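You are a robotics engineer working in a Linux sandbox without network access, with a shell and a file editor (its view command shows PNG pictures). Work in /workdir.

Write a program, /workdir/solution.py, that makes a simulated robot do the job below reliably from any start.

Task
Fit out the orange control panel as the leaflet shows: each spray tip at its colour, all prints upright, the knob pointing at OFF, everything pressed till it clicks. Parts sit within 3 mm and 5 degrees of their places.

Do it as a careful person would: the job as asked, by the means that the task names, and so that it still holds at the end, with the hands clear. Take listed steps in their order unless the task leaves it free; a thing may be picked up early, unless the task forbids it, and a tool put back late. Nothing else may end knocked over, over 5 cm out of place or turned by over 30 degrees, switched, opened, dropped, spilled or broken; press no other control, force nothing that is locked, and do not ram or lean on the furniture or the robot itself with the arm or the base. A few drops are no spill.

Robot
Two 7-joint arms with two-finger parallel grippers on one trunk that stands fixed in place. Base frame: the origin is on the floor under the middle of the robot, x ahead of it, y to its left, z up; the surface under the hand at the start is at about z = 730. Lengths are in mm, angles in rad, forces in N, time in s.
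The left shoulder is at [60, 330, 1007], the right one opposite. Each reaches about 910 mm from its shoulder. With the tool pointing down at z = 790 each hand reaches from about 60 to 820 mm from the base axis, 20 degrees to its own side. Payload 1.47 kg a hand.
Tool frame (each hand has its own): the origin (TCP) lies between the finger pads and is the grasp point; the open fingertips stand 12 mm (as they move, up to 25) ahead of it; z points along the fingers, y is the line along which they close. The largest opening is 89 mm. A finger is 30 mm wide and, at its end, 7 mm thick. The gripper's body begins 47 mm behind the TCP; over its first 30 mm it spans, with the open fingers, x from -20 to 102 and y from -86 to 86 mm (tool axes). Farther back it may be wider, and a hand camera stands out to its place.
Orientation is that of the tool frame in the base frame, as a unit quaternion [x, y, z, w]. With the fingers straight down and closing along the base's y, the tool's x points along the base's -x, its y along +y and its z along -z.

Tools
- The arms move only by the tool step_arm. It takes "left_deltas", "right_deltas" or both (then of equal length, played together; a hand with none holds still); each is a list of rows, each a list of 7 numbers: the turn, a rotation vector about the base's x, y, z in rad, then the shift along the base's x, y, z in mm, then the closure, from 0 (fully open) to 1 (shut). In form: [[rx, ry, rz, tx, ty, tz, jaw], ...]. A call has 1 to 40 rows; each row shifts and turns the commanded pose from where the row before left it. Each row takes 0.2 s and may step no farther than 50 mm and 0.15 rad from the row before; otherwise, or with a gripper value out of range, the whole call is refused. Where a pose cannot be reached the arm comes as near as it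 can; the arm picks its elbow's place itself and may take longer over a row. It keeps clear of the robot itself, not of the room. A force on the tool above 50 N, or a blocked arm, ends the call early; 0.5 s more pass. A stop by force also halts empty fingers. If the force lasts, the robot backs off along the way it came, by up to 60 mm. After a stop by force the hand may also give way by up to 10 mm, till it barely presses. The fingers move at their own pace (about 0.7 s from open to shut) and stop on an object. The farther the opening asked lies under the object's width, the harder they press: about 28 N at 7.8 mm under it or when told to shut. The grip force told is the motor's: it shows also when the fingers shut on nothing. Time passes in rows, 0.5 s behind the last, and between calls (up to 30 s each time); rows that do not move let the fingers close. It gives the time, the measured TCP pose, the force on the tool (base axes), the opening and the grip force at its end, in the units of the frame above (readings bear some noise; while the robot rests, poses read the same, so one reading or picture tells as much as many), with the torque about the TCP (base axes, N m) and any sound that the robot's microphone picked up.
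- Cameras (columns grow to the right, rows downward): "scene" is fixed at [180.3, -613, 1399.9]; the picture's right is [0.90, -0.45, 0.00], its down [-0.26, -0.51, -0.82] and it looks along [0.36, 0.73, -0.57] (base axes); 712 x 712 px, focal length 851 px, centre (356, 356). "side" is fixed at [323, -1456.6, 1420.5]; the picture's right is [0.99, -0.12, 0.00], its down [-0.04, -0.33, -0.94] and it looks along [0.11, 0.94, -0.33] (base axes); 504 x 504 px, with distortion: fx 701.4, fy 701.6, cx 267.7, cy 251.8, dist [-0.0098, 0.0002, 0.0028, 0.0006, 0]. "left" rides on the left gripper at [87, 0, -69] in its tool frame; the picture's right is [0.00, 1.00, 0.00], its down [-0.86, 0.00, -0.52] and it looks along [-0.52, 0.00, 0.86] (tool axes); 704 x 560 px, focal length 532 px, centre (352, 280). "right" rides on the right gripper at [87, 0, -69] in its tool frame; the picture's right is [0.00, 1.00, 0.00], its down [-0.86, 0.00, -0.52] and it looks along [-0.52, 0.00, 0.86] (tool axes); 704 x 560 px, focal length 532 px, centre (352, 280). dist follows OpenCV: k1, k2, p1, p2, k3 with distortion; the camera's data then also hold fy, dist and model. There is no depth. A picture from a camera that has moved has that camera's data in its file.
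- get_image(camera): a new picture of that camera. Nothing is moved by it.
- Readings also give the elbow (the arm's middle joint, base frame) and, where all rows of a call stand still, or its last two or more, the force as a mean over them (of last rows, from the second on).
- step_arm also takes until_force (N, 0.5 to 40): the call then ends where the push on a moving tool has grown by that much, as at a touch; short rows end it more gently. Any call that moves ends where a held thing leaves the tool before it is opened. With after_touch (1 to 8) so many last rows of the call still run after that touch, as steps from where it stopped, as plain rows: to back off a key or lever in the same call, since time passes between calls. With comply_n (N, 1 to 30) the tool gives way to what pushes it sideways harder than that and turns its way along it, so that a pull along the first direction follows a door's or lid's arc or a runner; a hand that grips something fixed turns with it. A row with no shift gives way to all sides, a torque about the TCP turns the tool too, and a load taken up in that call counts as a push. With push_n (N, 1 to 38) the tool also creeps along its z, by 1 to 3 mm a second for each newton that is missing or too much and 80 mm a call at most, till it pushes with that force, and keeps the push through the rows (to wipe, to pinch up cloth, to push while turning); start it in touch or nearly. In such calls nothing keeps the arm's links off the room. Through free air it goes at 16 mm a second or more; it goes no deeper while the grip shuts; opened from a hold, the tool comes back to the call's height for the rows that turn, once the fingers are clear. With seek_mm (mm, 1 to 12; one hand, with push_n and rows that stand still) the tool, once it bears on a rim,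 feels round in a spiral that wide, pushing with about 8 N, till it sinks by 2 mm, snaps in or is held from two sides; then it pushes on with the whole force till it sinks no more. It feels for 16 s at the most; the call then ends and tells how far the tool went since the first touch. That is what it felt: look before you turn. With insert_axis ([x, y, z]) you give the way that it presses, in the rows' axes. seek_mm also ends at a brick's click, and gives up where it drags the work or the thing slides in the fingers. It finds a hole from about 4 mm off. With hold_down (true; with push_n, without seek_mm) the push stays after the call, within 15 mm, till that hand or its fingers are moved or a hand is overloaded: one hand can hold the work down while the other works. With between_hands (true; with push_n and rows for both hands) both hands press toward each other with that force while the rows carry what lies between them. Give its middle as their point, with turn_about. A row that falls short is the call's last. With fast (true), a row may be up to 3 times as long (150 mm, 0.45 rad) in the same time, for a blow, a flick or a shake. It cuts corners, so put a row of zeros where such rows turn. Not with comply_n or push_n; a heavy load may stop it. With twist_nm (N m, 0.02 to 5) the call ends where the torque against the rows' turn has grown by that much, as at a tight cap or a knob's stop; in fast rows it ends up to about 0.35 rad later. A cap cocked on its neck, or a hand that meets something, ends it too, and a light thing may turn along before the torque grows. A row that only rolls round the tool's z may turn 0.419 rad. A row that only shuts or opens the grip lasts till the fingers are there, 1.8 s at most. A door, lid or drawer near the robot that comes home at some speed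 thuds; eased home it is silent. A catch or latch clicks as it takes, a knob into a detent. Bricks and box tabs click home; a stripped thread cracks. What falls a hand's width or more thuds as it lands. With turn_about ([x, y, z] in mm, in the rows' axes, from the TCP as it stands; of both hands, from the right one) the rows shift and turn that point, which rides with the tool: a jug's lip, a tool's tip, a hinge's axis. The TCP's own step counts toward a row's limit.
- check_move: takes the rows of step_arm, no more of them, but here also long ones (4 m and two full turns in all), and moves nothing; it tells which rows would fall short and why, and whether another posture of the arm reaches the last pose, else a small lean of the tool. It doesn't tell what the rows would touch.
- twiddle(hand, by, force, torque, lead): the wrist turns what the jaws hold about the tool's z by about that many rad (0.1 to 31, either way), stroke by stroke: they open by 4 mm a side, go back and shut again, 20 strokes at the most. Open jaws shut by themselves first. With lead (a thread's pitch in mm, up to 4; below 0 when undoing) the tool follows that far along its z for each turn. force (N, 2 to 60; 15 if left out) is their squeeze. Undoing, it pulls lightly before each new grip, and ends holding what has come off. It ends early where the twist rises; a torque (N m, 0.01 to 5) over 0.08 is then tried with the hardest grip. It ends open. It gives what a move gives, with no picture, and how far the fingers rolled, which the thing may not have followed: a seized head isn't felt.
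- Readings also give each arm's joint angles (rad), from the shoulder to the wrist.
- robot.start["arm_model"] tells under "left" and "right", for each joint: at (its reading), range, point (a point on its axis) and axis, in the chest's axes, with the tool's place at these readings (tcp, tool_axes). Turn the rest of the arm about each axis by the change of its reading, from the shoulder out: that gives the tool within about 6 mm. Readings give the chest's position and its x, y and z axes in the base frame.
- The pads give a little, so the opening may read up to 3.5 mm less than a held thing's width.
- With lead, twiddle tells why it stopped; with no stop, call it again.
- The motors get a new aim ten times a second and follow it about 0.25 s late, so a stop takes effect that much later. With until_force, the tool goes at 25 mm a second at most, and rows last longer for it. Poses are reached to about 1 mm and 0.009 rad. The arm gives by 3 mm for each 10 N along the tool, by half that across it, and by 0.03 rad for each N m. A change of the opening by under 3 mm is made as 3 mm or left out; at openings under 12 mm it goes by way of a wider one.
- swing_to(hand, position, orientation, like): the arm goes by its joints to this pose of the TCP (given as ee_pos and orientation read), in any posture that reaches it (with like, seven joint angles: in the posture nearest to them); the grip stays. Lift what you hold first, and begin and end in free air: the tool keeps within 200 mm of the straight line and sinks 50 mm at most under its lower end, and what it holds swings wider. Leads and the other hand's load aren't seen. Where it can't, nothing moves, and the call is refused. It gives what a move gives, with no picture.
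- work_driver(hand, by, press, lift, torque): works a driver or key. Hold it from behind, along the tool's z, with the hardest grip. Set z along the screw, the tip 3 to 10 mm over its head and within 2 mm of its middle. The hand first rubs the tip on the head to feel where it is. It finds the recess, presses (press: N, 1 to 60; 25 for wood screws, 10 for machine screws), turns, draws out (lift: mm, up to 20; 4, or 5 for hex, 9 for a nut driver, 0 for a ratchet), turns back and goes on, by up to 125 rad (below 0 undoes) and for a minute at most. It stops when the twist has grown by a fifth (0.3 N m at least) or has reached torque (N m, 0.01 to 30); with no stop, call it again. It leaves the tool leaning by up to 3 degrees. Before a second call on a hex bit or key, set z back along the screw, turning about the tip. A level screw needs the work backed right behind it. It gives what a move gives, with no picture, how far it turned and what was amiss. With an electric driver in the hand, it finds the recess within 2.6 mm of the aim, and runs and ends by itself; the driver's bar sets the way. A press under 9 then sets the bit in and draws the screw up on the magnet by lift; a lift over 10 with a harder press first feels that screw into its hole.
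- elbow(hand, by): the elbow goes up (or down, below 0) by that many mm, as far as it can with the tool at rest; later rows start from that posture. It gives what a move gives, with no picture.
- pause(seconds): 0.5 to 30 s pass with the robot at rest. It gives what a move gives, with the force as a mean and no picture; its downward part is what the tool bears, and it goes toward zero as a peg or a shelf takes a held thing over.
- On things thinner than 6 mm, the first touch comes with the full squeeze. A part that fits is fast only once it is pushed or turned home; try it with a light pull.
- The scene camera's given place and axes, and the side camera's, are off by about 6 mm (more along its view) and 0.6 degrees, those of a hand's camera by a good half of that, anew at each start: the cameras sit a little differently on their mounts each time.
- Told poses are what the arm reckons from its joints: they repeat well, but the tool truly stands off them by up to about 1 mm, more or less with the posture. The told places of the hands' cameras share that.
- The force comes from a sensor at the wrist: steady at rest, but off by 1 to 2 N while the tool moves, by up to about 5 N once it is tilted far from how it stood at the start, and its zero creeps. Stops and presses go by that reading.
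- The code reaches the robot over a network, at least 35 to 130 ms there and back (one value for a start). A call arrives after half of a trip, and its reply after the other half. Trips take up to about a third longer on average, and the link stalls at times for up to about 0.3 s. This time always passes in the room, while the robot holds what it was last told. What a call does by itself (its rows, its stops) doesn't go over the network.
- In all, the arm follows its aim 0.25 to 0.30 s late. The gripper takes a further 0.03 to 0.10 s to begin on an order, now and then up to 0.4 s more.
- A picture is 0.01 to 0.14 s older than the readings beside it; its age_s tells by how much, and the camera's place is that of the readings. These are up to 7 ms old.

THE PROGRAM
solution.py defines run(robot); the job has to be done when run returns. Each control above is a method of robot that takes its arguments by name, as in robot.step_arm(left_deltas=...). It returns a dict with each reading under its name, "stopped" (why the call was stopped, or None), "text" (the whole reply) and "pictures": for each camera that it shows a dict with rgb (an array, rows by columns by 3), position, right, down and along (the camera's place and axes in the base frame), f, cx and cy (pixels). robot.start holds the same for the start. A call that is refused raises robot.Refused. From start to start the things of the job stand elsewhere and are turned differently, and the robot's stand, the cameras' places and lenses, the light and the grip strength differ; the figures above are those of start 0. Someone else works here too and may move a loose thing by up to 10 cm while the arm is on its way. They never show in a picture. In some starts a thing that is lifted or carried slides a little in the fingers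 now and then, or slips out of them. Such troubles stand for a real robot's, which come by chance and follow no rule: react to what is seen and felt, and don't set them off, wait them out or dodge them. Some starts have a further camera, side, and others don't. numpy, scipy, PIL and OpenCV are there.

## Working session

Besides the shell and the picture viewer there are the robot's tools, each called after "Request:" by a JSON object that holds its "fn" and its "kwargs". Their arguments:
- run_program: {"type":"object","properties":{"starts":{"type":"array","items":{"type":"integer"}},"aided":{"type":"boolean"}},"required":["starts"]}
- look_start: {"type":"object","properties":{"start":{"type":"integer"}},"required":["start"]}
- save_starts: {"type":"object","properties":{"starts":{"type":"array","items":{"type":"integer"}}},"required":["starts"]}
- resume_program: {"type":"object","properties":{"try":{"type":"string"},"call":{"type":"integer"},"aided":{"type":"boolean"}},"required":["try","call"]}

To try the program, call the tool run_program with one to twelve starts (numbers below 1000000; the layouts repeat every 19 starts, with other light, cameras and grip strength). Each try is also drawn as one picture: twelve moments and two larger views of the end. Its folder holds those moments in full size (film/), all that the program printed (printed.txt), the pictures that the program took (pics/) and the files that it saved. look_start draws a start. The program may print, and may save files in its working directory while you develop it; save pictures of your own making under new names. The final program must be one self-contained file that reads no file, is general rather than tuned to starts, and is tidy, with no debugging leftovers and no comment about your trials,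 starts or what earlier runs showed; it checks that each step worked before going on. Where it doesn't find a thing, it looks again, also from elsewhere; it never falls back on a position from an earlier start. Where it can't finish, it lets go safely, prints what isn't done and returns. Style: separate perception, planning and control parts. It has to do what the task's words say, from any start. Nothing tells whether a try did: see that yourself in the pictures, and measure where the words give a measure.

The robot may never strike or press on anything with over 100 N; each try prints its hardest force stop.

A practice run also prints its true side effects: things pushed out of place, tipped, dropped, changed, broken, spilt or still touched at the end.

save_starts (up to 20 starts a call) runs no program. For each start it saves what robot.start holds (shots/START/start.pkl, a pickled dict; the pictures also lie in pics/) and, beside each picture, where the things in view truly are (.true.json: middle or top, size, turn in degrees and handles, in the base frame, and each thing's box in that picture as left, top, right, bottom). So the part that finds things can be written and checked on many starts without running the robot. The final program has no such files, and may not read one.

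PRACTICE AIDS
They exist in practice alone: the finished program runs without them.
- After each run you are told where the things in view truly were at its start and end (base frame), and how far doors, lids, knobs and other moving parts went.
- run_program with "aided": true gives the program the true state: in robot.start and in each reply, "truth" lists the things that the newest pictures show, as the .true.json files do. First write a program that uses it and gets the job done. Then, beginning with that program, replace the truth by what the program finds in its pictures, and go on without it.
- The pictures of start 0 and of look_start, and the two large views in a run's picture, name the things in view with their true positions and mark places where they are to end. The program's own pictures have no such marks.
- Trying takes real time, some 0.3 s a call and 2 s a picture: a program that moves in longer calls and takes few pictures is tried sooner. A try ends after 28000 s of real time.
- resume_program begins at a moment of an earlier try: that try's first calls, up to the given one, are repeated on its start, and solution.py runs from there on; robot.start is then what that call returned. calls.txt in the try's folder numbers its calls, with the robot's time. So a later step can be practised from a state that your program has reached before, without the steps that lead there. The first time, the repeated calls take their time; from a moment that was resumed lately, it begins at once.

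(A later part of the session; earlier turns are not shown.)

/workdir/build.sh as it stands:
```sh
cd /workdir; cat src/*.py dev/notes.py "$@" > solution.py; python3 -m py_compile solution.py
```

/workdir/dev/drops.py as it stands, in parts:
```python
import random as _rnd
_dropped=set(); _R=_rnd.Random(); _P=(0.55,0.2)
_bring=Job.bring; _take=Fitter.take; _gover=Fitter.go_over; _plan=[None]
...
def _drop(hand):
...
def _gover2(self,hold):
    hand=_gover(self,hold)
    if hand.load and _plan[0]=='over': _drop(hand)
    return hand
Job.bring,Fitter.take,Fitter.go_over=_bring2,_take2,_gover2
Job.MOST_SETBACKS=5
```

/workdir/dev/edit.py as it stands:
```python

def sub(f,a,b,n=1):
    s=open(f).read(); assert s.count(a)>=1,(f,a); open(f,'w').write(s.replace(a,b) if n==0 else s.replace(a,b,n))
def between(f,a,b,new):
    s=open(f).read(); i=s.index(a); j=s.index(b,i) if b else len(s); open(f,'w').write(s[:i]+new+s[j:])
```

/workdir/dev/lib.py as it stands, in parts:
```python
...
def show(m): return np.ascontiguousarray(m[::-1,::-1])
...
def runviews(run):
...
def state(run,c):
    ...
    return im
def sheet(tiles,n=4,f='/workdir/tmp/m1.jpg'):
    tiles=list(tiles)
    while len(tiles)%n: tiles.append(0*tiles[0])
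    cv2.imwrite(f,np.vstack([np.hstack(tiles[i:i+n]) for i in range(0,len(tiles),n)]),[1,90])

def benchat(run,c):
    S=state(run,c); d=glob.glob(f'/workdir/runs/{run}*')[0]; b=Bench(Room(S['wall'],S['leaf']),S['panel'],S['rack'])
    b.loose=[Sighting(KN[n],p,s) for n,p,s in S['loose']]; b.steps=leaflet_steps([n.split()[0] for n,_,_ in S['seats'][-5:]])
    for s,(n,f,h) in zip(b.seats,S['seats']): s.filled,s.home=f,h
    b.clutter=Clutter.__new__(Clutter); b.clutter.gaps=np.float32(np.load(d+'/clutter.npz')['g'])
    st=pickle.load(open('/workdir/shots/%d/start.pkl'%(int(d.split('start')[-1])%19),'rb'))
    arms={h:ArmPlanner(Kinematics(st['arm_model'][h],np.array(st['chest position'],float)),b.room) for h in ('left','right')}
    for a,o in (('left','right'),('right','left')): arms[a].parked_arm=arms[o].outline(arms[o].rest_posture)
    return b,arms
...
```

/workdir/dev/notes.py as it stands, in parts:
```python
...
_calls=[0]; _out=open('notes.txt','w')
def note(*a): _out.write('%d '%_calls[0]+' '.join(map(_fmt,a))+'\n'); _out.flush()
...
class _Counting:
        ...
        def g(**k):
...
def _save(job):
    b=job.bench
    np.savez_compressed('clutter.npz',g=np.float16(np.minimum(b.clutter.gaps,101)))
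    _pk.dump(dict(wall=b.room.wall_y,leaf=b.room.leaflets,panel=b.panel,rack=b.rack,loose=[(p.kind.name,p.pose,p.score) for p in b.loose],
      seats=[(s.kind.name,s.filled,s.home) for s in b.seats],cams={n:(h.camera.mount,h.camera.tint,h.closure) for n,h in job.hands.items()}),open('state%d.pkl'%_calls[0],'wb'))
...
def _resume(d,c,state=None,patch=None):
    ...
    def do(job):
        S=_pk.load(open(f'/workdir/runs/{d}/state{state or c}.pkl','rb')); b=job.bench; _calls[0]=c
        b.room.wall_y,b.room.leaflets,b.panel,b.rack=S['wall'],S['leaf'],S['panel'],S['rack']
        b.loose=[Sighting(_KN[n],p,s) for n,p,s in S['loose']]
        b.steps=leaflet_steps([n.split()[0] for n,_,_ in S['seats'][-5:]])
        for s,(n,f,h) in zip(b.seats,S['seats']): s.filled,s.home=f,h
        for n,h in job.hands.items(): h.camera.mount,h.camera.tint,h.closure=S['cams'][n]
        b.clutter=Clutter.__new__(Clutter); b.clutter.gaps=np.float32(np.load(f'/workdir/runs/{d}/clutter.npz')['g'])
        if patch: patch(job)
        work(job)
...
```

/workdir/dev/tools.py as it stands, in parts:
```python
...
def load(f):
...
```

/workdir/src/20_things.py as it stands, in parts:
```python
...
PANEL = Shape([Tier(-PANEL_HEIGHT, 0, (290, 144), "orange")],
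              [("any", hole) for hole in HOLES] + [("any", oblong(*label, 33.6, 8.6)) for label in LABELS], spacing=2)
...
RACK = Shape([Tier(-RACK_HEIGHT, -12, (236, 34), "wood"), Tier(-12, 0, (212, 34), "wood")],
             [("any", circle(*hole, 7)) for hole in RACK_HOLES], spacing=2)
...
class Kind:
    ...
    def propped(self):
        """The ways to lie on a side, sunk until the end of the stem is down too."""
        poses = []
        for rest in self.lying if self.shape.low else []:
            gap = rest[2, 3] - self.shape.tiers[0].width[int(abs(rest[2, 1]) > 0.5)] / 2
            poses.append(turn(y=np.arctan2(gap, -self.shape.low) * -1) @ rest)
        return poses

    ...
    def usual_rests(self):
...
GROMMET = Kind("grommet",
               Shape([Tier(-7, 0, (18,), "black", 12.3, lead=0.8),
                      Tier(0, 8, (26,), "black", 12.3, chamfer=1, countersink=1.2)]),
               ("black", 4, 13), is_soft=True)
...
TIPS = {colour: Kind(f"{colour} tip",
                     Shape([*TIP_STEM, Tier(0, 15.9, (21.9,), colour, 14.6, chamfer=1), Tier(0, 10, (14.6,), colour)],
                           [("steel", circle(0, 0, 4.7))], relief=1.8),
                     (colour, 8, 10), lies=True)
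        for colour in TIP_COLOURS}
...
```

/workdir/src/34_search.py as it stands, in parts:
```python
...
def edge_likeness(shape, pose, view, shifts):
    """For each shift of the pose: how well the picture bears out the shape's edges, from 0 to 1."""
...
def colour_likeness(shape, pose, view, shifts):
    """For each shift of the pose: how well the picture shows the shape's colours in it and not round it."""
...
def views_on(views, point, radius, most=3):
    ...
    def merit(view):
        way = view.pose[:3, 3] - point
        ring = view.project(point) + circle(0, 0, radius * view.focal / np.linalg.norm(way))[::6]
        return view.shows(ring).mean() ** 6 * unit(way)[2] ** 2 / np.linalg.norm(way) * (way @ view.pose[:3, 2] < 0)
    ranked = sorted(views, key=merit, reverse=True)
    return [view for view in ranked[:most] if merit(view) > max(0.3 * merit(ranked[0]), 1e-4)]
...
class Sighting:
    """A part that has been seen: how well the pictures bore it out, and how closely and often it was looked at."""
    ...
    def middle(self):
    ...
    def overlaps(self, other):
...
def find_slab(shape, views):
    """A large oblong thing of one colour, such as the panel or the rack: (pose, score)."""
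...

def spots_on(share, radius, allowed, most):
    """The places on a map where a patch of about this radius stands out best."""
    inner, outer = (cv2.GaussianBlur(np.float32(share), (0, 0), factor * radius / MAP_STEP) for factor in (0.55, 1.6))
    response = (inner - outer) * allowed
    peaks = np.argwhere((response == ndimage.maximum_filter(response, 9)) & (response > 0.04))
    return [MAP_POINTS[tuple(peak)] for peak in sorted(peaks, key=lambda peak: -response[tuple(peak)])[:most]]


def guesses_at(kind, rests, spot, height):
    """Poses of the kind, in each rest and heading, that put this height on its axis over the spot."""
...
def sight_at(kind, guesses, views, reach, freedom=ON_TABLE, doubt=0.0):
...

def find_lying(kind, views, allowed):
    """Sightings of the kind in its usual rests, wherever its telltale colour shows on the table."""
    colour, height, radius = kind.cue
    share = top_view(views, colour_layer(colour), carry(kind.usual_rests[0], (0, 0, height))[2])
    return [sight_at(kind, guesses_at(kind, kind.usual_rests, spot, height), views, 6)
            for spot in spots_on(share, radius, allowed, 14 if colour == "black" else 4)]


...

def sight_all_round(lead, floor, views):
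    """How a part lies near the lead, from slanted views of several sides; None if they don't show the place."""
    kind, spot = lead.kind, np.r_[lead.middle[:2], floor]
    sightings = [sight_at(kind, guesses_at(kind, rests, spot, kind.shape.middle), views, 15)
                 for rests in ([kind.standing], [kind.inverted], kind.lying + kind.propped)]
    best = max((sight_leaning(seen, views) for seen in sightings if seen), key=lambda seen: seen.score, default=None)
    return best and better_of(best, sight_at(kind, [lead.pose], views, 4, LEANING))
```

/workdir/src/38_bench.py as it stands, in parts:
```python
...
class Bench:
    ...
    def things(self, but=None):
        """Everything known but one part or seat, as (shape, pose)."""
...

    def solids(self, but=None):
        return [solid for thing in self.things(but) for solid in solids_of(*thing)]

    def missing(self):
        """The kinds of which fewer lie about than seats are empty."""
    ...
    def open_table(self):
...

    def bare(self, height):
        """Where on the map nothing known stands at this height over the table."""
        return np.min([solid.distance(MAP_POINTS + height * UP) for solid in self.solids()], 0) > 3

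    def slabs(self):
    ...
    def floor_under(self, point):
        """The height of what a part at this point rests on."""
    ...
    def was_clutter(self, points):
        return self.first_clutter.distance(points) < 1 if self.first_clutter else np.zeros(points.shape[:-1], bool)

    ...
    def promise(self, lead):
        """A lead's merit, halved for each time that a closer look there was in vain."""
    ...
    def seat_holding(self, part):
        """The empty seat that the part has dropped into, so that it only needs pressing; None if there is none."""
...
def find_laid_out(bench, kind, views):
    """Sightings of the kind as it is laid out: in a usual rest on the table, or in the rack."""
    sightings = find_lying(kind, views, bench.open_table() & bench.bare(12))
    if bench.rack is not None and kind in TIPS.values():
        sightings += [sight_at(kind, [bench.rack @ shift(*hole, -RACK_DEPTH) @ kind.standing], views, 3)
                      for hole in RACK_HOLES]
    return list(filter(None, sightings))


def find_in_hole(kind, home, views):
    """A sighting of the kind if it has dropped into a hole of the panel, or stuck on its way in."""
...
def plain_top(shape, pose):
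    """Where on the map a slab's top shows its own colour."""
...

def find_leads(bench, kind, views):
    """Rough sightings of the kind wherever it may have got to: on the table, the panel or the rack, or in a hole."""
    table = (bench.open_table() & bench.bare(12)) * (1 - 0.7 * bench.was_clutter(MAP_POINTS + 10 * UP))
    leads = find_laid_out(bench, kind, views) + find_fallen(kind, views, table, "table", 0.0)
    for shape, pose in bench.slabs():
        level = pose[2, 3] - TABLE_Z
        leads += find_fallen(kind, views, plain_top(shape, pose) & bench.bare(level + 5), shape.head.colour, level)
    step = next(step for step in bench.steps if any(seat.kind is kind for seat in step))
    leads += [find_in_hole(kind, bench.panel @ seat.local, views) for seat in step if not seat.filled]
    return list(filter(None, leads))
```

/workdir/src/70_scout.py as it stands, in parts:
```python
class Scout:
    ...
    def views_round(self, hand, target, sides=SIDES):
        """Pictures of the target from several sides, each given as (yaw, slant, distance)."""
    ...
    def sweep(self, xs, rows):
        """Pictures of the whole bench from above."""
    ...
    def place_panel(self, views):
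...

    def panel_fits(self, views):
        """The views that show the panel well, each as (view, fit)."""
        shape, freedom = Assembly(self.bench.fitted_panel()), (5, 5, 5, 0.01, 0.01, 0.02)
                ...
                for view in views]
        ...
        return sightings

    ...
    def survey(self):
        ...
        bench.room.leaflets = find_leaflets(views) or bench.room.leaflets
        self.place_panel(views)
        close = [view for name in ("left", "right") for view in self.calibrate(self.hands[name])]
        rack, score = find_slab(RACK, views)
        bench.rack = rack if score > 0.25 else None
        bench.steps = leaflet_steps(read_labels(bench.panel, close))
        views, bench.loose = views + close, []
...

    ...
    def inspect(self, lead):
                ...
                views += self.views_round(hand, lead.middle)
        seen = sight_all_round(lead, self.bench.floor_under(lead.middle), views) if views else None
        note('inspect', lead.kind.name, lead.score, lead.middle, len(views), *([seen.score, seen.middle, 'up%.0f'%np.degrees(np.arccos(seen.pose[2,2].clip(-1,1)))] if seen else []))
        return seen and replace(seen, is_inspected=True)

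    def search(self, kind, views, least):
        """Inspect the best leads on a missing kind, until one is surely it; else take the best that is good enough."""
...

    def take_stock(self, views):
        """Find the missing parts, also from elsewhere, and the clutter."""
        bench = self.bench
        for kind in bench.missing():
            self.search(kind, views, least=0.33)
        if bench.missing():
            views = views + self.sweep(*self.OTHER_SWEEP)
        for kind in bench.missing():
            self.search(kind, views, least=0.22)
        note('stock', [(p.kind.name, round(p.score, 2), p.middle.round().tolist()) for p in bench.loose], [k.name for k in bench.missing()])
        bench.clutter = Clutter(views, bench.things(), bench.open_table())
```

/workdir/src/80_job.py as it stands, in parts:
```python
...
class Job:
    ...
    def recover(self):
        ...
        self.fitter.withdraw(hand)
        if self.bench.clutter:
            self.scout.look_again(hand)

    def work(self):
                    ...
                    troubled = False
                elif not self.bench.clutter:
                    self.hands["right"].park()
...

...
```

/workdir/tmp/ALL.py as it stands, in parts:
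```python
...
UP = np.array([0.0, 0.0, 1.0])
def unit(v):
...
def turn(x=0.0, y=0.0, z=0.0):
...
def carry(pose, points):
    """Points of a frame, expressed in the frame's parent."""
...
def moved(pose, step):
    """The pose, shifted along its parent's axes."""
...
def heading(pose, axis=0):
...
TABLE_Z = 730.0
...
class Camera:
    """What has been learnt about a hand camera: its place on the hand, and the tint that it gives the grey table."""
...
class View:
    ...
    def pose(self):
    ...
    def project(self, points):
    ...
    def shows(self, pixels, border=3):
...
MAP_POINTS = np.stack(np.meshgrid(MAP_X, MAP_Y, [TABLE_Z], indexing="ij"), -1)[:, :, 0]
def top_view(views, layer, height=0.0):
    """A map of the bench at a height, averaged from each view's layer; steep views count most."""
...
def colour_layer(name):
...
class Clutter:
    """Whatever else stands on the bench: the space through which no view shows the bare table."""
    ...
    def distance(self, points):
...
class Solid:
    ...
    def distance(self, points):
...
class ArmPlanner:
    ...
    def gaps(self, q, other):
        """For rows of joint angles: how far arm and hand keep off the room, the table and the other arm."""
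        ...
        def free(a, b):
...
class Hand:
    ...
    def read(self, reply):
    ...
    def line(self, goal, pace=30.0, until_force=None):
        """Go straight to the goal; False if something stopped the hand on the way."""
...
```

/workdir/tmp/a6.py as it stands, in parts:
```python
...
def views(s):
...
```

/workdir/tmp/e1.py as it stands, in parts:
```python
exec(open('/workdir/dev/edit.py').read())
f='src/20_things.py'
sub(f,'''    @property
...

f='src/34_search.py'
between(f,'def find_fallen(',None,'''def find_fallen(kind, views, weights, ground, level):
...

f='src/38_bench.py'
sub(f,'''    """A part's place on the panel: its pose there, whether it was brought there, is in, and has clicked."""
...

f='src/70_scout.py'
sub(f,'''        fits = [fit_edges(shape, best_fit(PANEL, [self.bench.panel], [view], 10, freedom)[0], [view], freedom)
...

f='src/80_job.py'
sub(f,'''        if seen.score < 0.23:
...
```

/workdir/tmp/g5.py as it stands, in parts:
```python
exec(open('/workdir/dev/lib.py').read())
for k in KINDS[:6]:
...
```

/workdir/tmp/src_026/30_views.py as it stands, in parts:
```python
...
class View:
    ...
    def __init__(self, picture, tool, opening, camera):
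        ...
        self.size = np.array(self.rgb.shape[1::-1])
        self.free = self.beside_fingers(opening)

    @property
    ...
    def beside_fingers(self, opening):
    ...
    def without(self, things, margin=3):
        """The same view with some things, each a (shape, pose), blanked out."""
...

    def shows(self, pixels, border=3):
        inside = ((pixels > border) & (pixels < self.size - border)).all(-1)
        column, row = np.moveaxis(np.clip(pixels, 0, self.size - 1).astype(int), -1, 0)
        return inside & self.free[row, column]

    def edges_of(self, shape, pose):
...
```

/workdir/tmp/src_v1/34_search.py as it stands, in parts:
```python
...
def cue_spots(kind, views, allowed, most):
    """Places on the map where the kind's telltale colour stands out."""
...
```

```bash
cd /workdir && python3 - <<'E'
exec(open('/workdir/dev/edit.py').read())
sub('src/20_things.py','poses.append(turn(y=np.arctan2(gap, -self.shape.low) * -1) @ rest)','poses.append(turn(y=-np.arctan2(gap, self.entry)) @ rest)')
sub('dev/notes.py',"""    np.savez_compressed('clutter.npz',g=np.float16(np.minimum(b.clutter.gaps,101)))
""","""    if not hasattr(b.clutter,'_f'):
        b.clutter._f=_os.path.abspath('clutter%d.npz'%_calls[0]); np.savez_compressed(b.clutter._f,g=np.uint8(np.clip(4*(b.clutter.gaps+1),0,255)))
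""")
sub('dev/notes.py',"_pk.dump(dict(wall=","_pk.dump(dict(clutter=_os.path.basename(b.clutter._f),first=_os.path.basename(getattr(b.first_clutter,'_f','')),wall=")
sub('dev/notes.py',"""        b.clutter=Clutter.__new__(Clutter); b.clutter.gaps=np.float32(np.load(f'/workdir/runs/{d}/clutter.npz')['g'])
""","""        def cl(f):
            x=Clutter.__new__(Clutter); g=np.load(f'/workdir/runs/{d}/{f}')['g']; x.gaps=np.float32(g)/4-1 if g.dtype==np.uint8 else np.float32(g); x.gaps[x.gaps>62]=101; return x
        b.clutter=cl(S.get('clutter','clutter.npz')); b.first_clutter=cl(S.get('first') or S.get('clutter','clutter.npz'))
""")
sub('dev/lib.py',"""    b.clutter=Clutter.__new__(Clutter); b.clutter.gaps=np.float32(np.load(d+'/clutter.npz')['g'])
""","""    def cl(f):
        x=Clutter.__new__(Clutter); g=np.load(f'{d}/{f}')['g']; x.gaps=np.float32(g)/4-1 if g.dtype==np.uint8 else np.float32(g); x.gaps[x.gaps>62]=101; return x
    b.clutter=cl(S.get('clutter','clutter.npz')); b.first_clutter=cl(S.get('first') or S.get('clutter','clutter.npz'))
""")
E
cat > tmp/g6.py <<'E'
exec(open('/workdir/dev/lib.py').read())
def first(run,c):
    get=runviews(run); b,_=benchat(run,c); V=[get(x) for x in get.calls if x<=c]
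    S=state(run,c)
    for v in V:
        h=min(S['cams'].values(),key=lambda m:np.abs(m[1]-v.camera.tint).max()) if v.camera.tint.any() else None
    # cameras as calibrated
    import pickle
    f=open(get.dir+'/views.pkl','rb'); names={}
    while True:
        try: r=pickle.load(f); names[r[0]]=r[1]
        except EOFError: break
    for x,v in zip([x for x in get.calls if x<=c],V): v.camera=Camera(*S['cams'][names[x]][:2])
    return Clutter(V,b.things(),b.open_table())
def desc(s): return '%.2f %s up%.0f'%(s.score,s.middle.round(),np.degrees(np.arccos(s.pose[2,2].clip(-1,1))))
def test(run,c0,lo,hi,names,drop=lambda p:False):
    get=runviews(run); fc=first(run,c0); b,_=benchat(run,hi); b.first_clutter=fc
    b.loose=[p for p in b.loose if not drop(p)]
    V=[get(c) for c in get.calls if lo<c<=hi]; print(run,len(V),[k.name for k in b.missing()])
    for k in b.missing():
        t=time.time(); L=sorted(find_leads(b,k,V),key=b.promise,reverse=True); print(k.name,'%.0fs'%(time.time()-t))
        done=[]
        for l in L:
            if any(l.overlaps(o) for o in done): continue
            done.append(l)
            if len(done)>4: break
            t=time.time(); sl=[v for v in V if unit(v.pose[:3,3]-l.middle)[2]<.94] or V
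            s=sight_all_round(l,b.floor_under(l.middle),sl)
            print('   %.2f'%b.promise(l),desc(l),'->',s and desc(s),b.seat_holding(s) if s else '','%.0fs'%(time.time()-t))
if __name__=='__main__':
    c0=lambda run:min(int(os.path.basename(f)[5:-4]) for f in glob.glob(f'/workdir/runs/{run}/state*.pkl'))
    test('026_start5',c0('026_start5'),1640,1761,None,lambda p:p.kind.name in('red tip','black tip'))
    test('026_start3',66,88,154,None,lambda p:p.kind is GROMMET and p.pose[2,3]>760)
    test('026_start9',65,87,153,None,lambda p:p.kind is GROMMET and p.pose[2,3]>760)
    test('026_start0',258,733,797,None,lambda p:p.kind is GROMMET)
E
python3 tmp/g6.py
```

```text
026_start5 37 ['red tip', 'black tip']
red tip 37s
   0.39 0.39 [753. 216. 775.] up90 -> 0.43 [753. 215. 778.] up99 None 2s
   0.15 0.15 [810. 224. 741.] up90 -> 0.19 [798. 226. 740.] up73 None 2s
   0.14 0.14 [774.  69. 774.] up17 -> 0.15 [773.  67. 781.] up164 None 2s
   0.12 0.12 [777.  15. 773.] up17 -> 0.13 [774.  17. 782.] up158 None 2s
black tip 36s
   0.31 0.31 [770. 225. 774.] up20 -> 0.28 [767. 219. 783.] up159 None 2s
   0.30 0.30 [777.  15. 773.] up17 -> 0.30 [783.  15. 776.] up59 None 2s
   0.27 0.27 [774.  66. 774.] up18 -> 0.29 [771.  68. 782.] up21 None 2s
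   0.26 0.26 [771. 172. 773.] up21 -> 0.24 [767. 170. 782.] up21 None 2s
026_start3 20 ['grommet']
grommet 24s
   0.39 0.39 [651. 208. 766.] up0 -> 0.48 [651. 208. 766.] up1 the grommet at (-104, 40) on the panel 2s
   0.13 0.13 [ 929. -150.  743.] up90 -> 0.29 [ 942. -150.  743.] up90 None 0s
   0.09 0.19 [ 660. -266.  738.] up0 -> 0.19 [ 658. -261.  743.] up151 None 1s
   0.07 0.07 [661. 104. 763.] up22 -> 0.08 [655.  99. 776.] up68 None 2s
026_start9 20 ['grommet']
grommet 23s
   0.39 0.39 [695. 236. 765.] up1 -> 0.49 [696. 235. 766.] up2 the grommet at (-104, 40) on the panel 2s
   0.14 0.14 [837. 483. 742.] up60 -> 0.17 [824. 481. 742.] up60 None 1s
   0.09 0.09 [708. 130. 763.] up22 -> 0.09 [701. 127. 776.] up68 None 2s
   0.08 0.08 [714.  26. 764.] up19 -> 0.18 [722.  31. 772.] up58 None 1s
026_start0 18 ['grommet']
grommet 21s
   0.49 0.49 [470. 460. 737.] up180 -> 0.31 [470. 460. 737.] up180 None 1s
   0.24 0.24 [821. 478. 742.] up60 -> 0.28 [816. 480. 741.] up57 None 1s
   0.09 0.19 [ 660. -265.  738.] up0 -> 0.16 [ 658. -251.  742.] up83 None 1s
   0.08 0.17 [ 589. -345.  742.] up61 -> 0.29 [ 592. -327.  742.] up66 None 1s
```

```bash
cd /workdir && cat > tmp/g7.py <<'E'
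exec(open('/workdir/tmp/g6.py').read().split("if __name__")[0])
run='026_start5'; c0=min(int(os.path.basename(f)[5:-4]) for f in glob.glob(f'/workdir/runs/{run}/state*.pkl'))
get=runviews(run); fc=first(run,c0); b,_=benchat(run,1761); b.first_clutter=fc
b.loose=[p for p in b.loose if p.kind.name not in('red tip','black tip')]
V=[get(c) for c in get.calls if 1640<c<=1761]
k=TIPS['black']
table = (b.open_table() & b.bare(12)) * (1 - 0.7 * b.was_clutter(MAP_POINTS + 10 * UP))
sh=top_view(V,lambda v:1-colour_layer('table')(v),10)
sp=spots_on(sh*table,k.shape.radius,1,12); print(np.array(sp)[:,:2])
true=Sighting(k,moved(k.inverted,(657,-156,730)),0)
s=sight_all_round(true,730,V[:3]); print(desc(s),b.merit(s))
s=sight_all_round(true,730,V); print(desc(s),b.merit(s))
for v in V:
    if v.shows(v.project(s.middle[None])).all():
        z=np.zeros((1,3)); print(round(edge_likeness(k.shape,s.pose,v,z)[0],2),round(colour_likeness(k.shape,s.pose,v,z)[0],2))
im=np.hstack([show(np.uint8(255*x.clip(0,1))) for x in (sh,table,sh*table)]); cv2.imwrite('tmp/m1.jpg',im)
E
python3 tmp/g7.py
```

```text
[[ 818.  160.]
 [ 820.  110.]
 [ 820.   76.]
 [ 822.   44.]
 [ 520.  -78.]
 [ 520.  -92.]
 [ 814.  256.]
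 [ 266. -134.]
 [ 824.  -10.]
 [ 644. -354.]
 [ 460. -136.]
 [ 904. -140.]]
0.51 [ 657. -157.  747.] up180 0.5103229676770172
0.57 [ 657. -156.  746.] up179 0.568429083126742
0.59 0.79
0.83 0.68
0.56 0.73
0.58 0.83
0.57 0.8
0.39 0.79
0.5 0.78
0.47 0.78
0.21 0.61
0.7 0.77
0.52 0.77
```

View /workdir/tmp/m1.jpg

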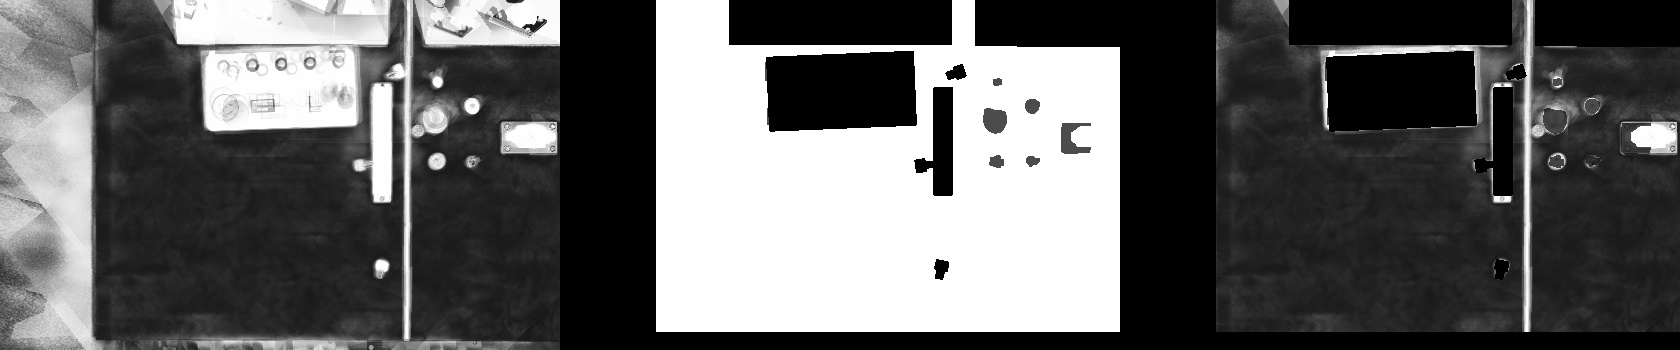

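```bash
cd /workdir && cat > tmp/g8.py <<'E'
exec(open('/workdir/tmp/g6.py').read().split("if __name__")[0])
rows=[]
for run,lo,hi,drop in (('026_start5',1640,1761,lambda p:p.kind.name in('red tip','black tip')),('026_start0',733,797,lambda p:p.kind is GROMMET),('026_start5',2189,2242,lambda p:True)):
    c0=min(int(os.path.basename(f)[5:-4]) for f in glob.glob(f'/workdir/runs/{run}/state*.pkl'))
    get=runviews(run); fc=first(run,c0); b,_=benchat(run,hi); b.first_clutter=fc
    b.loose=[p for p in b.loose if not drop(p)]
    V=[get(c) for c in get.calls if lo<c<=hi]
    C=Clutter(V,b.things(),b.open_table())
    P=MAP_POINTS+6*UP
    now=C.distance(P)<1; was=fc.distance(P)<3
    sh=now*(1-.7*was)
    print(np.array(spots_on(sh,11,1,8))[:,:2].tolist())
    rows.append(np.hstack([show(np.uint8(255*np.float32(x).clip(0,1))) for x in (now,was,sh)])); del V
cv2.imwrite('tmp/m1.jpg',np.vstack(rows))
E
python3 tmp/g8.py
```

```text
[[658.0, -158.0], [624.0, -420.0], [670.0, -426.0], [676.0, 268.0], [678.0, 268.0], [706.0, -266.0], [596.0, -196.0], [664.0, -336.0]]
[[472.0, 460.0], [642.0, -168.0], [840.0, 472.0], [878.0, 286.0], [546.0, -194.0], [658.0, -266.0], [548.0, -264.0], [574.0, -336.0]]
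[[736.0, -48.0], [848.0, 466.0], [658.0, -158.0], [620.0, -388.0], [814.0, 272.0], [598.0, -192.0], [706.0, -266.0], [598.0, -266.0]]
```

View /workdir/tmp/m1.jpg

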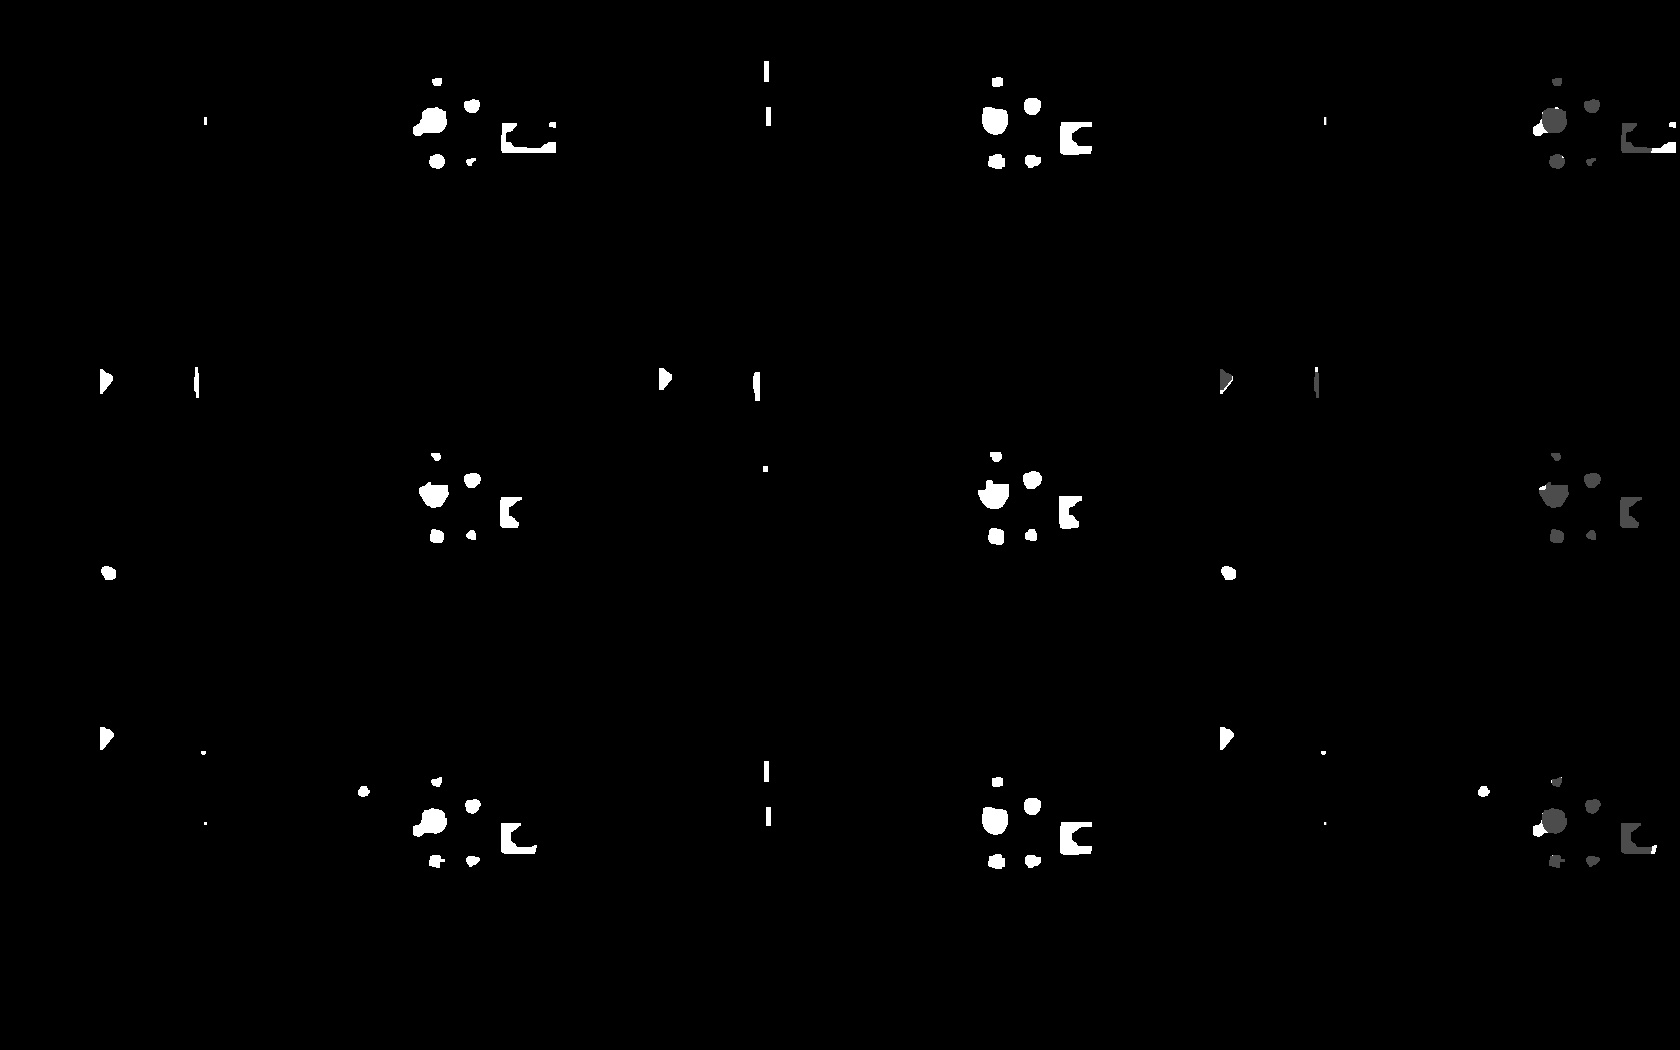

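```bash
cd /workdir && cat > tmp/e2.py <<'E'
exec(open('/workdir/dev/edit.py').read())
f='src/30_views.py'
sub(f,"        self.free = self.beside_fingers(opening)\n","        self.free = self.in_sight = self.beside_fingers(opening)\n")
sub(f,'''    def shows(self, pixels, border=3):
        inside = ((pixels > border) & (pixels < self.size - border)).all(-1)
        column, row = np.moveaxis(np.clip(pixels, 0, self.size - 1).astype(int), -1, 0)
        return inside & self.free[row, column]
''','''    def shows(self, pixels, with_blanks=False):
        inside = ((pixels > 3) & (pixels < self.size - 3)).all(-1)
        column, row = np.moveaxis(np.clip(pixels, 0, self.size - 1).astype(int), -1, 0)
        return inside & (self.in_sight if with_blanks else self.free)[row, column]
''')
f='src/34_search.py'
sub(f,"        return view.shows(ring).mean() ** 6 * unit(way)[2] ** 2 / np.linalg.norm(way) * (way @ view.pose[:3, 2] < 0)\n",
"""        whole = view.shows(ring, with_blanks=True).mean() * (way @ view.pose[:3, 2] < 0)
        return whole ** 6 * unit(way)[2] ** 2 / np.linalg.norm(way)
""")
sub(f,'def spots_on(share, radius, allowed, most):','def spots_on(share, radius, most, allowed=True):')
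between(f,'def find_lying(','def sight_all_round(','''def cue_spots(kind, views, allowed):
    """The places on the table where the kind's telltale colour shows."""
    colour, height, radius = kind.cue
    share = top_view(views, colour_layer(colour), carry(kind.usual_rests[0], (0, 0, height))[2])
    return spots_on(share, radius, 14 if colour == "black" else 4, allowed)


''')
sub(f,'''    sightings = [sight_at(kind, guesses_at(kind, rests, spot, kind.shape.middle), views, 15)
                 for rests in ([kind.standing], [kind.inverted], kind.lying + kind.propped)]
''','''    sightings = [sight_at(kind, guesses_at(kind, rests, spot, kind.shape.middle), views, 15)
                 for rests in ([kind.standing], [kind.inverted], kind.lying + kind.propped)]
''')
f='src/38_bench.py'
sub(f,'''    sightings = find_lying(kind, views, bench.open_table() & bench.bare(12))
''','''    sightings = [sight_at(kind, guesses_at(kind, kind.usual_rests, spot, kind.cue[1]), views, 6)
                 for spot in cue_spots(kind, views, bench.open_table() & bench.bare(12))]
''')
between(f,'def find_leads(',None,'''def fall_spots(bench, kind, views):
    """Places that a part may have fallen to: new clutter or its colour on the table, or a blot on the panel or rack."""
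    points, radius = MAP_POINTS + 6 * UP, kind.shape.radius
    spots = spots_on((bench.clutter.distance(points) < 1) * (1 - 0.7 * bench.was_clutter(points)), radius, 5)
    spots += cue_spots(kind, views, bench.open_table() & bench.bare(12) & ~bench.was_clutter(points))[:3]
    for shape, pose in bench.slabs():
        level = pose[2, 3] - TABLE_Z
        blots = (1 - top_view(views, colour_layer(shape.head.colour), level + 10)) * plain_top(shape, pose)
        spots += [spot + level * UP for spot in spots_on(blots * bench.bare(level + 5), radius, 3)]
    return spots


def find_leads(bench, kind, views):
    """Rough sightings of the kind wherever it may have got to."""
    rests, bare = kind.all_rests + kind.propped, bench.without_parts(views)
    leads = [sight_at(kind, guesses_at(kind, rests, spot, kind.shape.middle), bare, 12)
             for spot in fall_spots(bench, kind, views)]
    step = next(step for step in bench.steps if any(seat.kind is kind for seat in step))
    leads += [find_in_hole(kind, bench.panel @ seat.local, bare) for seat in step if not seat.filled]
    return find_laid_out(bench, kind, views) + list(filter(None, leads))


''')
sub(f,'''    def solids(self, but=None):''','''    def without_parts(self, views):
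        """The views with the known parts blanked out, so that none of them is taken for a missing one."""
        parts = [(shape, pose) for shape, pose in self.things() if shape not in (PANEL, RACK)]
        return [view.without(parts) for view in views]

    def solids(self, but=None):''')
sub(f,'''        return self.first_clutter.distance(points) < 1 if''','''        return self.first_clutter.distance(points) < 2 if''')
f='src/70_scout.py'
sub(f,'''        seen = sight_all_round(lead, self.bench.floor_under(lead.middle), views) if views else None
''','''        if len(views) < 2:
            return None
        seen = sight_all_round(lead, self.bench.floor_under(lead.middle), self.bench.without_parts(views))
''')
between(f,'    def take_stock(self, views):',None,'''    def take_stock(self, views):
        """Map the clutter and find the missing parts, if need be from elsewhere too."""
        bench = self.bench
        bench.map_clutter(views)
        for least, more in ((0.33, False), (0.22, True)):
            if not bench.missing():
                break
            if more:
                views = views + self.sweep(*self.OTHER_SWEEP)
                bench.map_clutter(views)
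            for kind in bench.missing():
                self.search(kind, views, least)
            bench.map_clutter(views)
        note('stock', [(p.kind.name, round(p.score, 2), p.middle.round().tolist()) for p in bench.loose], [k.name for k in bench.missing()])
''')
sub('src/38_bench.py','''    def bare(self, height):''','''    def map_clutter(self, views):
        self.clutter = Clutter(views, self.things(), self.open_table())

    def bare(self, height):''')
f='src/80_job.py'
sub(f,'        if self.bench.clutter:\n','        if self.bench.first_clutter:\n')
sub(f,'elif not self.bench.clutter:','elif not self.bench.first_clutter:')
sub('tmp/g6.py',"    for k in b.missing():\n","    b.map_clutter(V)\n    for k in b.missing():\n")
sub('tmp/g6.py',"b.floor_under(l.middle),sl)","b.floor_under(l.middle),b.without_parts(sl))")
E
python3 tmp/e2.py; python3 tmp/g6.py
```

```text
026_start5 37 ['red tip', 'black tip']
red tip 23s
   0.32 0.32 [753. 216. 775.] up90 -> 0.44 [754. 216. 778.] up104 None 1s
   0.16 0.16 [809. 223. 741.] up90 -> 0.19 [796. 227. 745.] up64 None 2s
   0.12 0.12 [ 657. -157.  746.] up179 -> 0.19 [ 672. -166.  746.] up101 None 2s
   0.08 0.16 [ 681. -171.  740.] up74 -> 0.15 [ 676. -179.  746.] up36 None 2s
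black tip 26s
   0.55 0.55 [ 657. -157.  746.] up179 -> 0.52 [ 657. -157.  746.] up179 None 2s
   0.18 0.36 [ 665. -422.  746.] up180 -> None  0s
   0.16 0.16 [674. 272. 740.] up74 -> 0.08 [687. 277. 741.] up90 None 2s
   0.13 0.26 [ 623. -421.  747.] up180 -> 0.33 [ 617. -422.  749.] up151 None 1s
026_start3 20 ['grommet']
grommet 17s
   0.39 0.39 [651. 208. 766.] up0 -> 0.48 [651. 208. 766.] up1 the grommet at (-104, 40) on the panel 2s
   0.10 0.20 [ 663. -265.  741.] up60 -> 0.16 [ 661. -259.  742.] up60 None 1s
   0.07 0.07 [661. 104. 763.] up22 -> 0.08 [655.  99. 776.] up68 None 2s
   0.07 0.14 [ 546. -263.  738.] up0 -> 0.19 [ 546. -266.  737.] up180 None 1s
026_start9 20 ['grommet']
grommet 16s
   0.39 0.39 [695. 236. 765.] up1 -> 0.49 [696. 235. 766.] up2 the grommet at (-104, 40) on the panel 2s
   0.15 0.31 [ 621. -375.  743.] up90 -> None  0s
   0.14 0.14 [837. 483. 742.] up60 -> 0.17 [824. 481. 742.] up60 None 1s
   0.11 0.22 [ 625. -339.  742.] up60 -> 0.29 [ 625. -336.  741.] up32 None 1s
026_start0 18 ['grommet']
grommet 13s
   0.49 0.49 [470. 460. 737.] up180 -> 0.31 [470. 460. 737.] up180 None 1s
   0.20 0.20 [818. 484. 742.] up60 -> 0.20 [818. 484. 742.] up60 None 1s
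   0.10 0.20 [ 664. -264.  742.] up60 -> 0.14 [ 662. -271.  742.] up60 None 1s
   0.08 0.16 [ 576. -339.  737.] up0 -> 0.26 [ 571. -348.  743.] up91 None 1s
```

```bash
cd /workdir && cat > tmp/e3.py <<'E'
exec(open('/workdir/dev/edit.py').read())
f='src/70_scout.py'
sub(f,'''    def panel_fits(self, views):''','''    def place_rack(self, views):
        pose, score = find_slab(RACK, views)
        note('rack', score, pose[:3, 3], np.degrees(heading(pose)))
        self.bench.rack = pose if score > 0.25 else self.bench.rack

    def panel_fits(self, views):''')
sub(f,'''        rack, score = find_slab(RACK, views)
        bench.rack = rack if score > 0.25 else None
''','''        self.place_rack(views)
''')
sub(f,'''        self.place_panel(views)
        views += self.views_round(self.hands["left"]''','''        self.place_panel(views)
        self.place_rack(views)
        views += self.views_round(self.hands["left"]''')
f='dev/drops.py'
sub(f,"""    if hand.load and _plan[0]=='over': _drop(hand)
""","""    if hand.load and _plan[0]=='over':
        if _R.random()<.6: hand.line(moved(hand.aim,(_R.uniform(-110,0),_R.uniform(-40,40),0)))
        _drop(hand)
""")
sub(f,"_P=(0.55,0.2)","_P=(0.3,0.2)")
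E
python3 tmp/e3.py; sh build.sh dev/drops.py
```

```text
(no output)
```

Request:
{"fn": "run_program", "kwargs": {"starts": [3,5]}}

```text
start 3: the program ran to its end; ended at 3326 s after 1918 calls; force stops 1, the hardest at 50 N; side effects: none; picture: runs/027_start3/film.png
truly, at the start (base frame, mm): control panel middle [615.0, 102.0, 753.0], turned -88.0 degrees; grommet middle [727.0, 199.0, 737.0], turned 136.0 degrees; red spray tip middle [629.0, -85.0, 750.0], turned -90.0 degrees; grommet middle [384.0, -23.0, 737.0], turned 97.0 degrees; yellow spray tip middle [324.0, 59.0, 741.0], turned -132.0 degrees; grommet middle [729.0, 21.0, 737.0], turned -124.0 degrees; green spray tip middle [750.0, -119.0, 741.0], turned 69.0 degrees; grommet middle [533.0, 409.0, 737.0], turned 50.0 degrees; white spray tip middle [541.0, -85.0, 750.0], turned -90.0 degrees; grommet middle [495.0, 80.0, 737.0], turned -60.0 degrees; black spray tip middle [487.0, -124.0, 741.0], turned 111.0 degrees; pressure gauge middle [469.0, 17.0, 743.0], turned 7.0 degrees; hour meter middle [483.0, 249.0, 742.0], turned -27.0 degrees; blue indicator middle [384.0, 316.0, 741.0], turned -136.0 degrees; rocker unit middle [595.0, 305.0, 744.0], turned -87.0 degrees; soap knob middle [480.0, 183.0, 739.0], turned 97.0 degrees
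truly, at the end (base frame, mm): control panel middle [622.0, 101.0, 753.0], turned -87.0 degrees; grommet middle [668.0, 0.0, 765.0], turned 20.0 degrees; red spray tip middle [657.0, 207.0, 772.0], turned 107.0 degrees; grommet middle [657.0, 207.0, 765.0], turned -169.0 degrees; yellow spray tip middle [659.0, 156.0, 772.0], turned -123.0 degrees; grommet middle [662.0, 104.0, 765.0], turned -67.0 degrees; green spray tip middle [662.0, 104.0, 772.0], turned -178.0 degrees; grommet middle [665.0, 52.0, 765.0], turned 176.0 degrees; white spray tip middle [665.0, 52.0, 772.0], turned 29.0 degrees; grommet middle [660.0, 155.0, 765.0], turned 144.0 degrees; black spray tip middle [668.0, 0.0, 772.0], turned -73.0 degrees; pressure gauge middle [583.0, 202.0, 762.0], turned -87.0 degrees; hour meter middle [586.0, 136.0, 761.0], turned -87.0 degrees; blue indicator middle [589.0, 84.0, 766.0], turned -6.0 degrees; rocker unit middle [591.0, 42.0, 763.0], turned -87.0 degrees; soap knob middle [594.0, -10.0, 774.0], turned -88.0 degrees
Setback: the grommet slipped out of the fingers.
Setback: the grommet slipped out of the fingers.
Setback: the grommet slipped out of the fingers.
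Setback: the meter slipped out of the fingers.
Setback: the gauge slipped out of the fingers.
Setback: the rocker slipped out of the fingers.
Setback: the knob slipped out of the fingers.
Setback: the yellow tip slipped out of the fingers.
Setback: the yellow tip slipped out of the fingers.
The panel is fitted out.

start 5: the program ran to its end; ended at 5249 s after 2897 calls; force stops 2, the hardest at 50 N; side effects: none; picture: runs/027_start5/film.png
truly, at the start (base frame, mm): control panel middle [728.0, 112.0, 753.0], turned -87.0 degrees; grommet middle [747.0, 336.0, 737.0], turned 72.0 degrees; red spray tip middle [679.0, -85.0, 750.0], turned -90.0 degrees; grommet middle [486.0, 374.0, 737.0], turned -165.0 degrees; yellow spray tip middle [379.0, -83.0, 741.0], turned 167.0 degrees; grommet middle [782.0, 384.0, 737.0], turned 178.0 degrees; green spray tip middle [772.0, -110.0, 741.0], turned 113.0 degrees; grommet middle [644.0, 392.0, 737.0], turned 25.0 degrees; white spray tip middle [588.0, -49.0, 741.0], turned -81.0 degrees; grommet middle [477.0, 130.0, 737.0], turned 72.0 degrees; black spray tip middle [635.0, -85.0, 750.0], turned -90.0 degrees; pressure gauge middle [595.0, 302.0, 743.0], turned 116.0 degrees; hour meter middle [578.0, 30.0, 742.0], turned 36.0 degrees; blue indicator middle [434.0, 329.0, 741.0], turned 77.0 degrees; rocker unit middle [471.0, -29.0, 744.0], turned 14.0 degrees; soap knob middle [588.0, 218.0, 739.0], turned 146.0 degrees
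truly, at the end (base frame, mm): control panel middle [730.0, 93.0, 753.0], turned -92.0 degrees; grommet middle [766.0, -13.0, 765.0], turned 110.0 degrees; red spray tip middle [774.0, 195.0, 772.0], turned -123.0 degrees; grommet middle [772.0, 143.0, 765.0], turned 98.0 degrees; yellow spray tip middle [772.0, 143.0, 772.0], turned -171.0 degrees; grommet middle [770.0, 91.0, 765.0], turned 125.0 degrees; green spray tip middle [122.0, -109.0, 57.0], turned 121.0 degrees; grommet middle [768.0, 39.0, 765.0], turned -114.0 degrees; white spray tip middle [768.0, 39.0, 772.0], turned 69.0 degrees; grommet middle [774.0, 195.0, 765.0], turned -142.0 degrees; black spray tip middle [766.0, -13.0, 772.0], turned -21.0 degrees; pressure gauge middle [699.0, 196.0, 762.0], turned -91.0 degrees; hour meter middle [697.0, 130.0, 761.0], turned -92.0 degrees; blue indicator middle [695.0, 78.0, 766.0], turned -13.0 degrees; rocker unit middle [693.0, 36.0, 763.0], turned -92.0 degrees; soap knob middle [691.0, -16.0, 774.0], turned -93.0 degrees
Setback: the grommet slipped out of the fingers.
Setback: the grommet slipped out of the fingers.
Setback: no part can be brought to the grommet at (104, 40) on the panel.
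Setback: the gauge slipped out of the fingers.
Setback: the indicator slipped out of the fingers.
Setback: the indicator slipped out of the fingers.
Setback: the white tip slipped out of the fingers.
Setback: the white tip didn't go in.
Setback: the yellow tip slipped out of the fingers.
Setback: the green tip slipped out of the fingers.
Setback: no part can be brought to the green tip at (0, 40) on the panel.
Setback: no part can be brought to the green tip at (0, 40) on the panel.
Setback: no part can be brought to the green tip at (0, 40) on the panel.
Setback: no part can be brought to the green tip at (0, 40) on the panel.
Setback: no part can be brought to the green tip at (0, 40) on the panel.
Not done: the green tip at (0, 40) on the panel.
```

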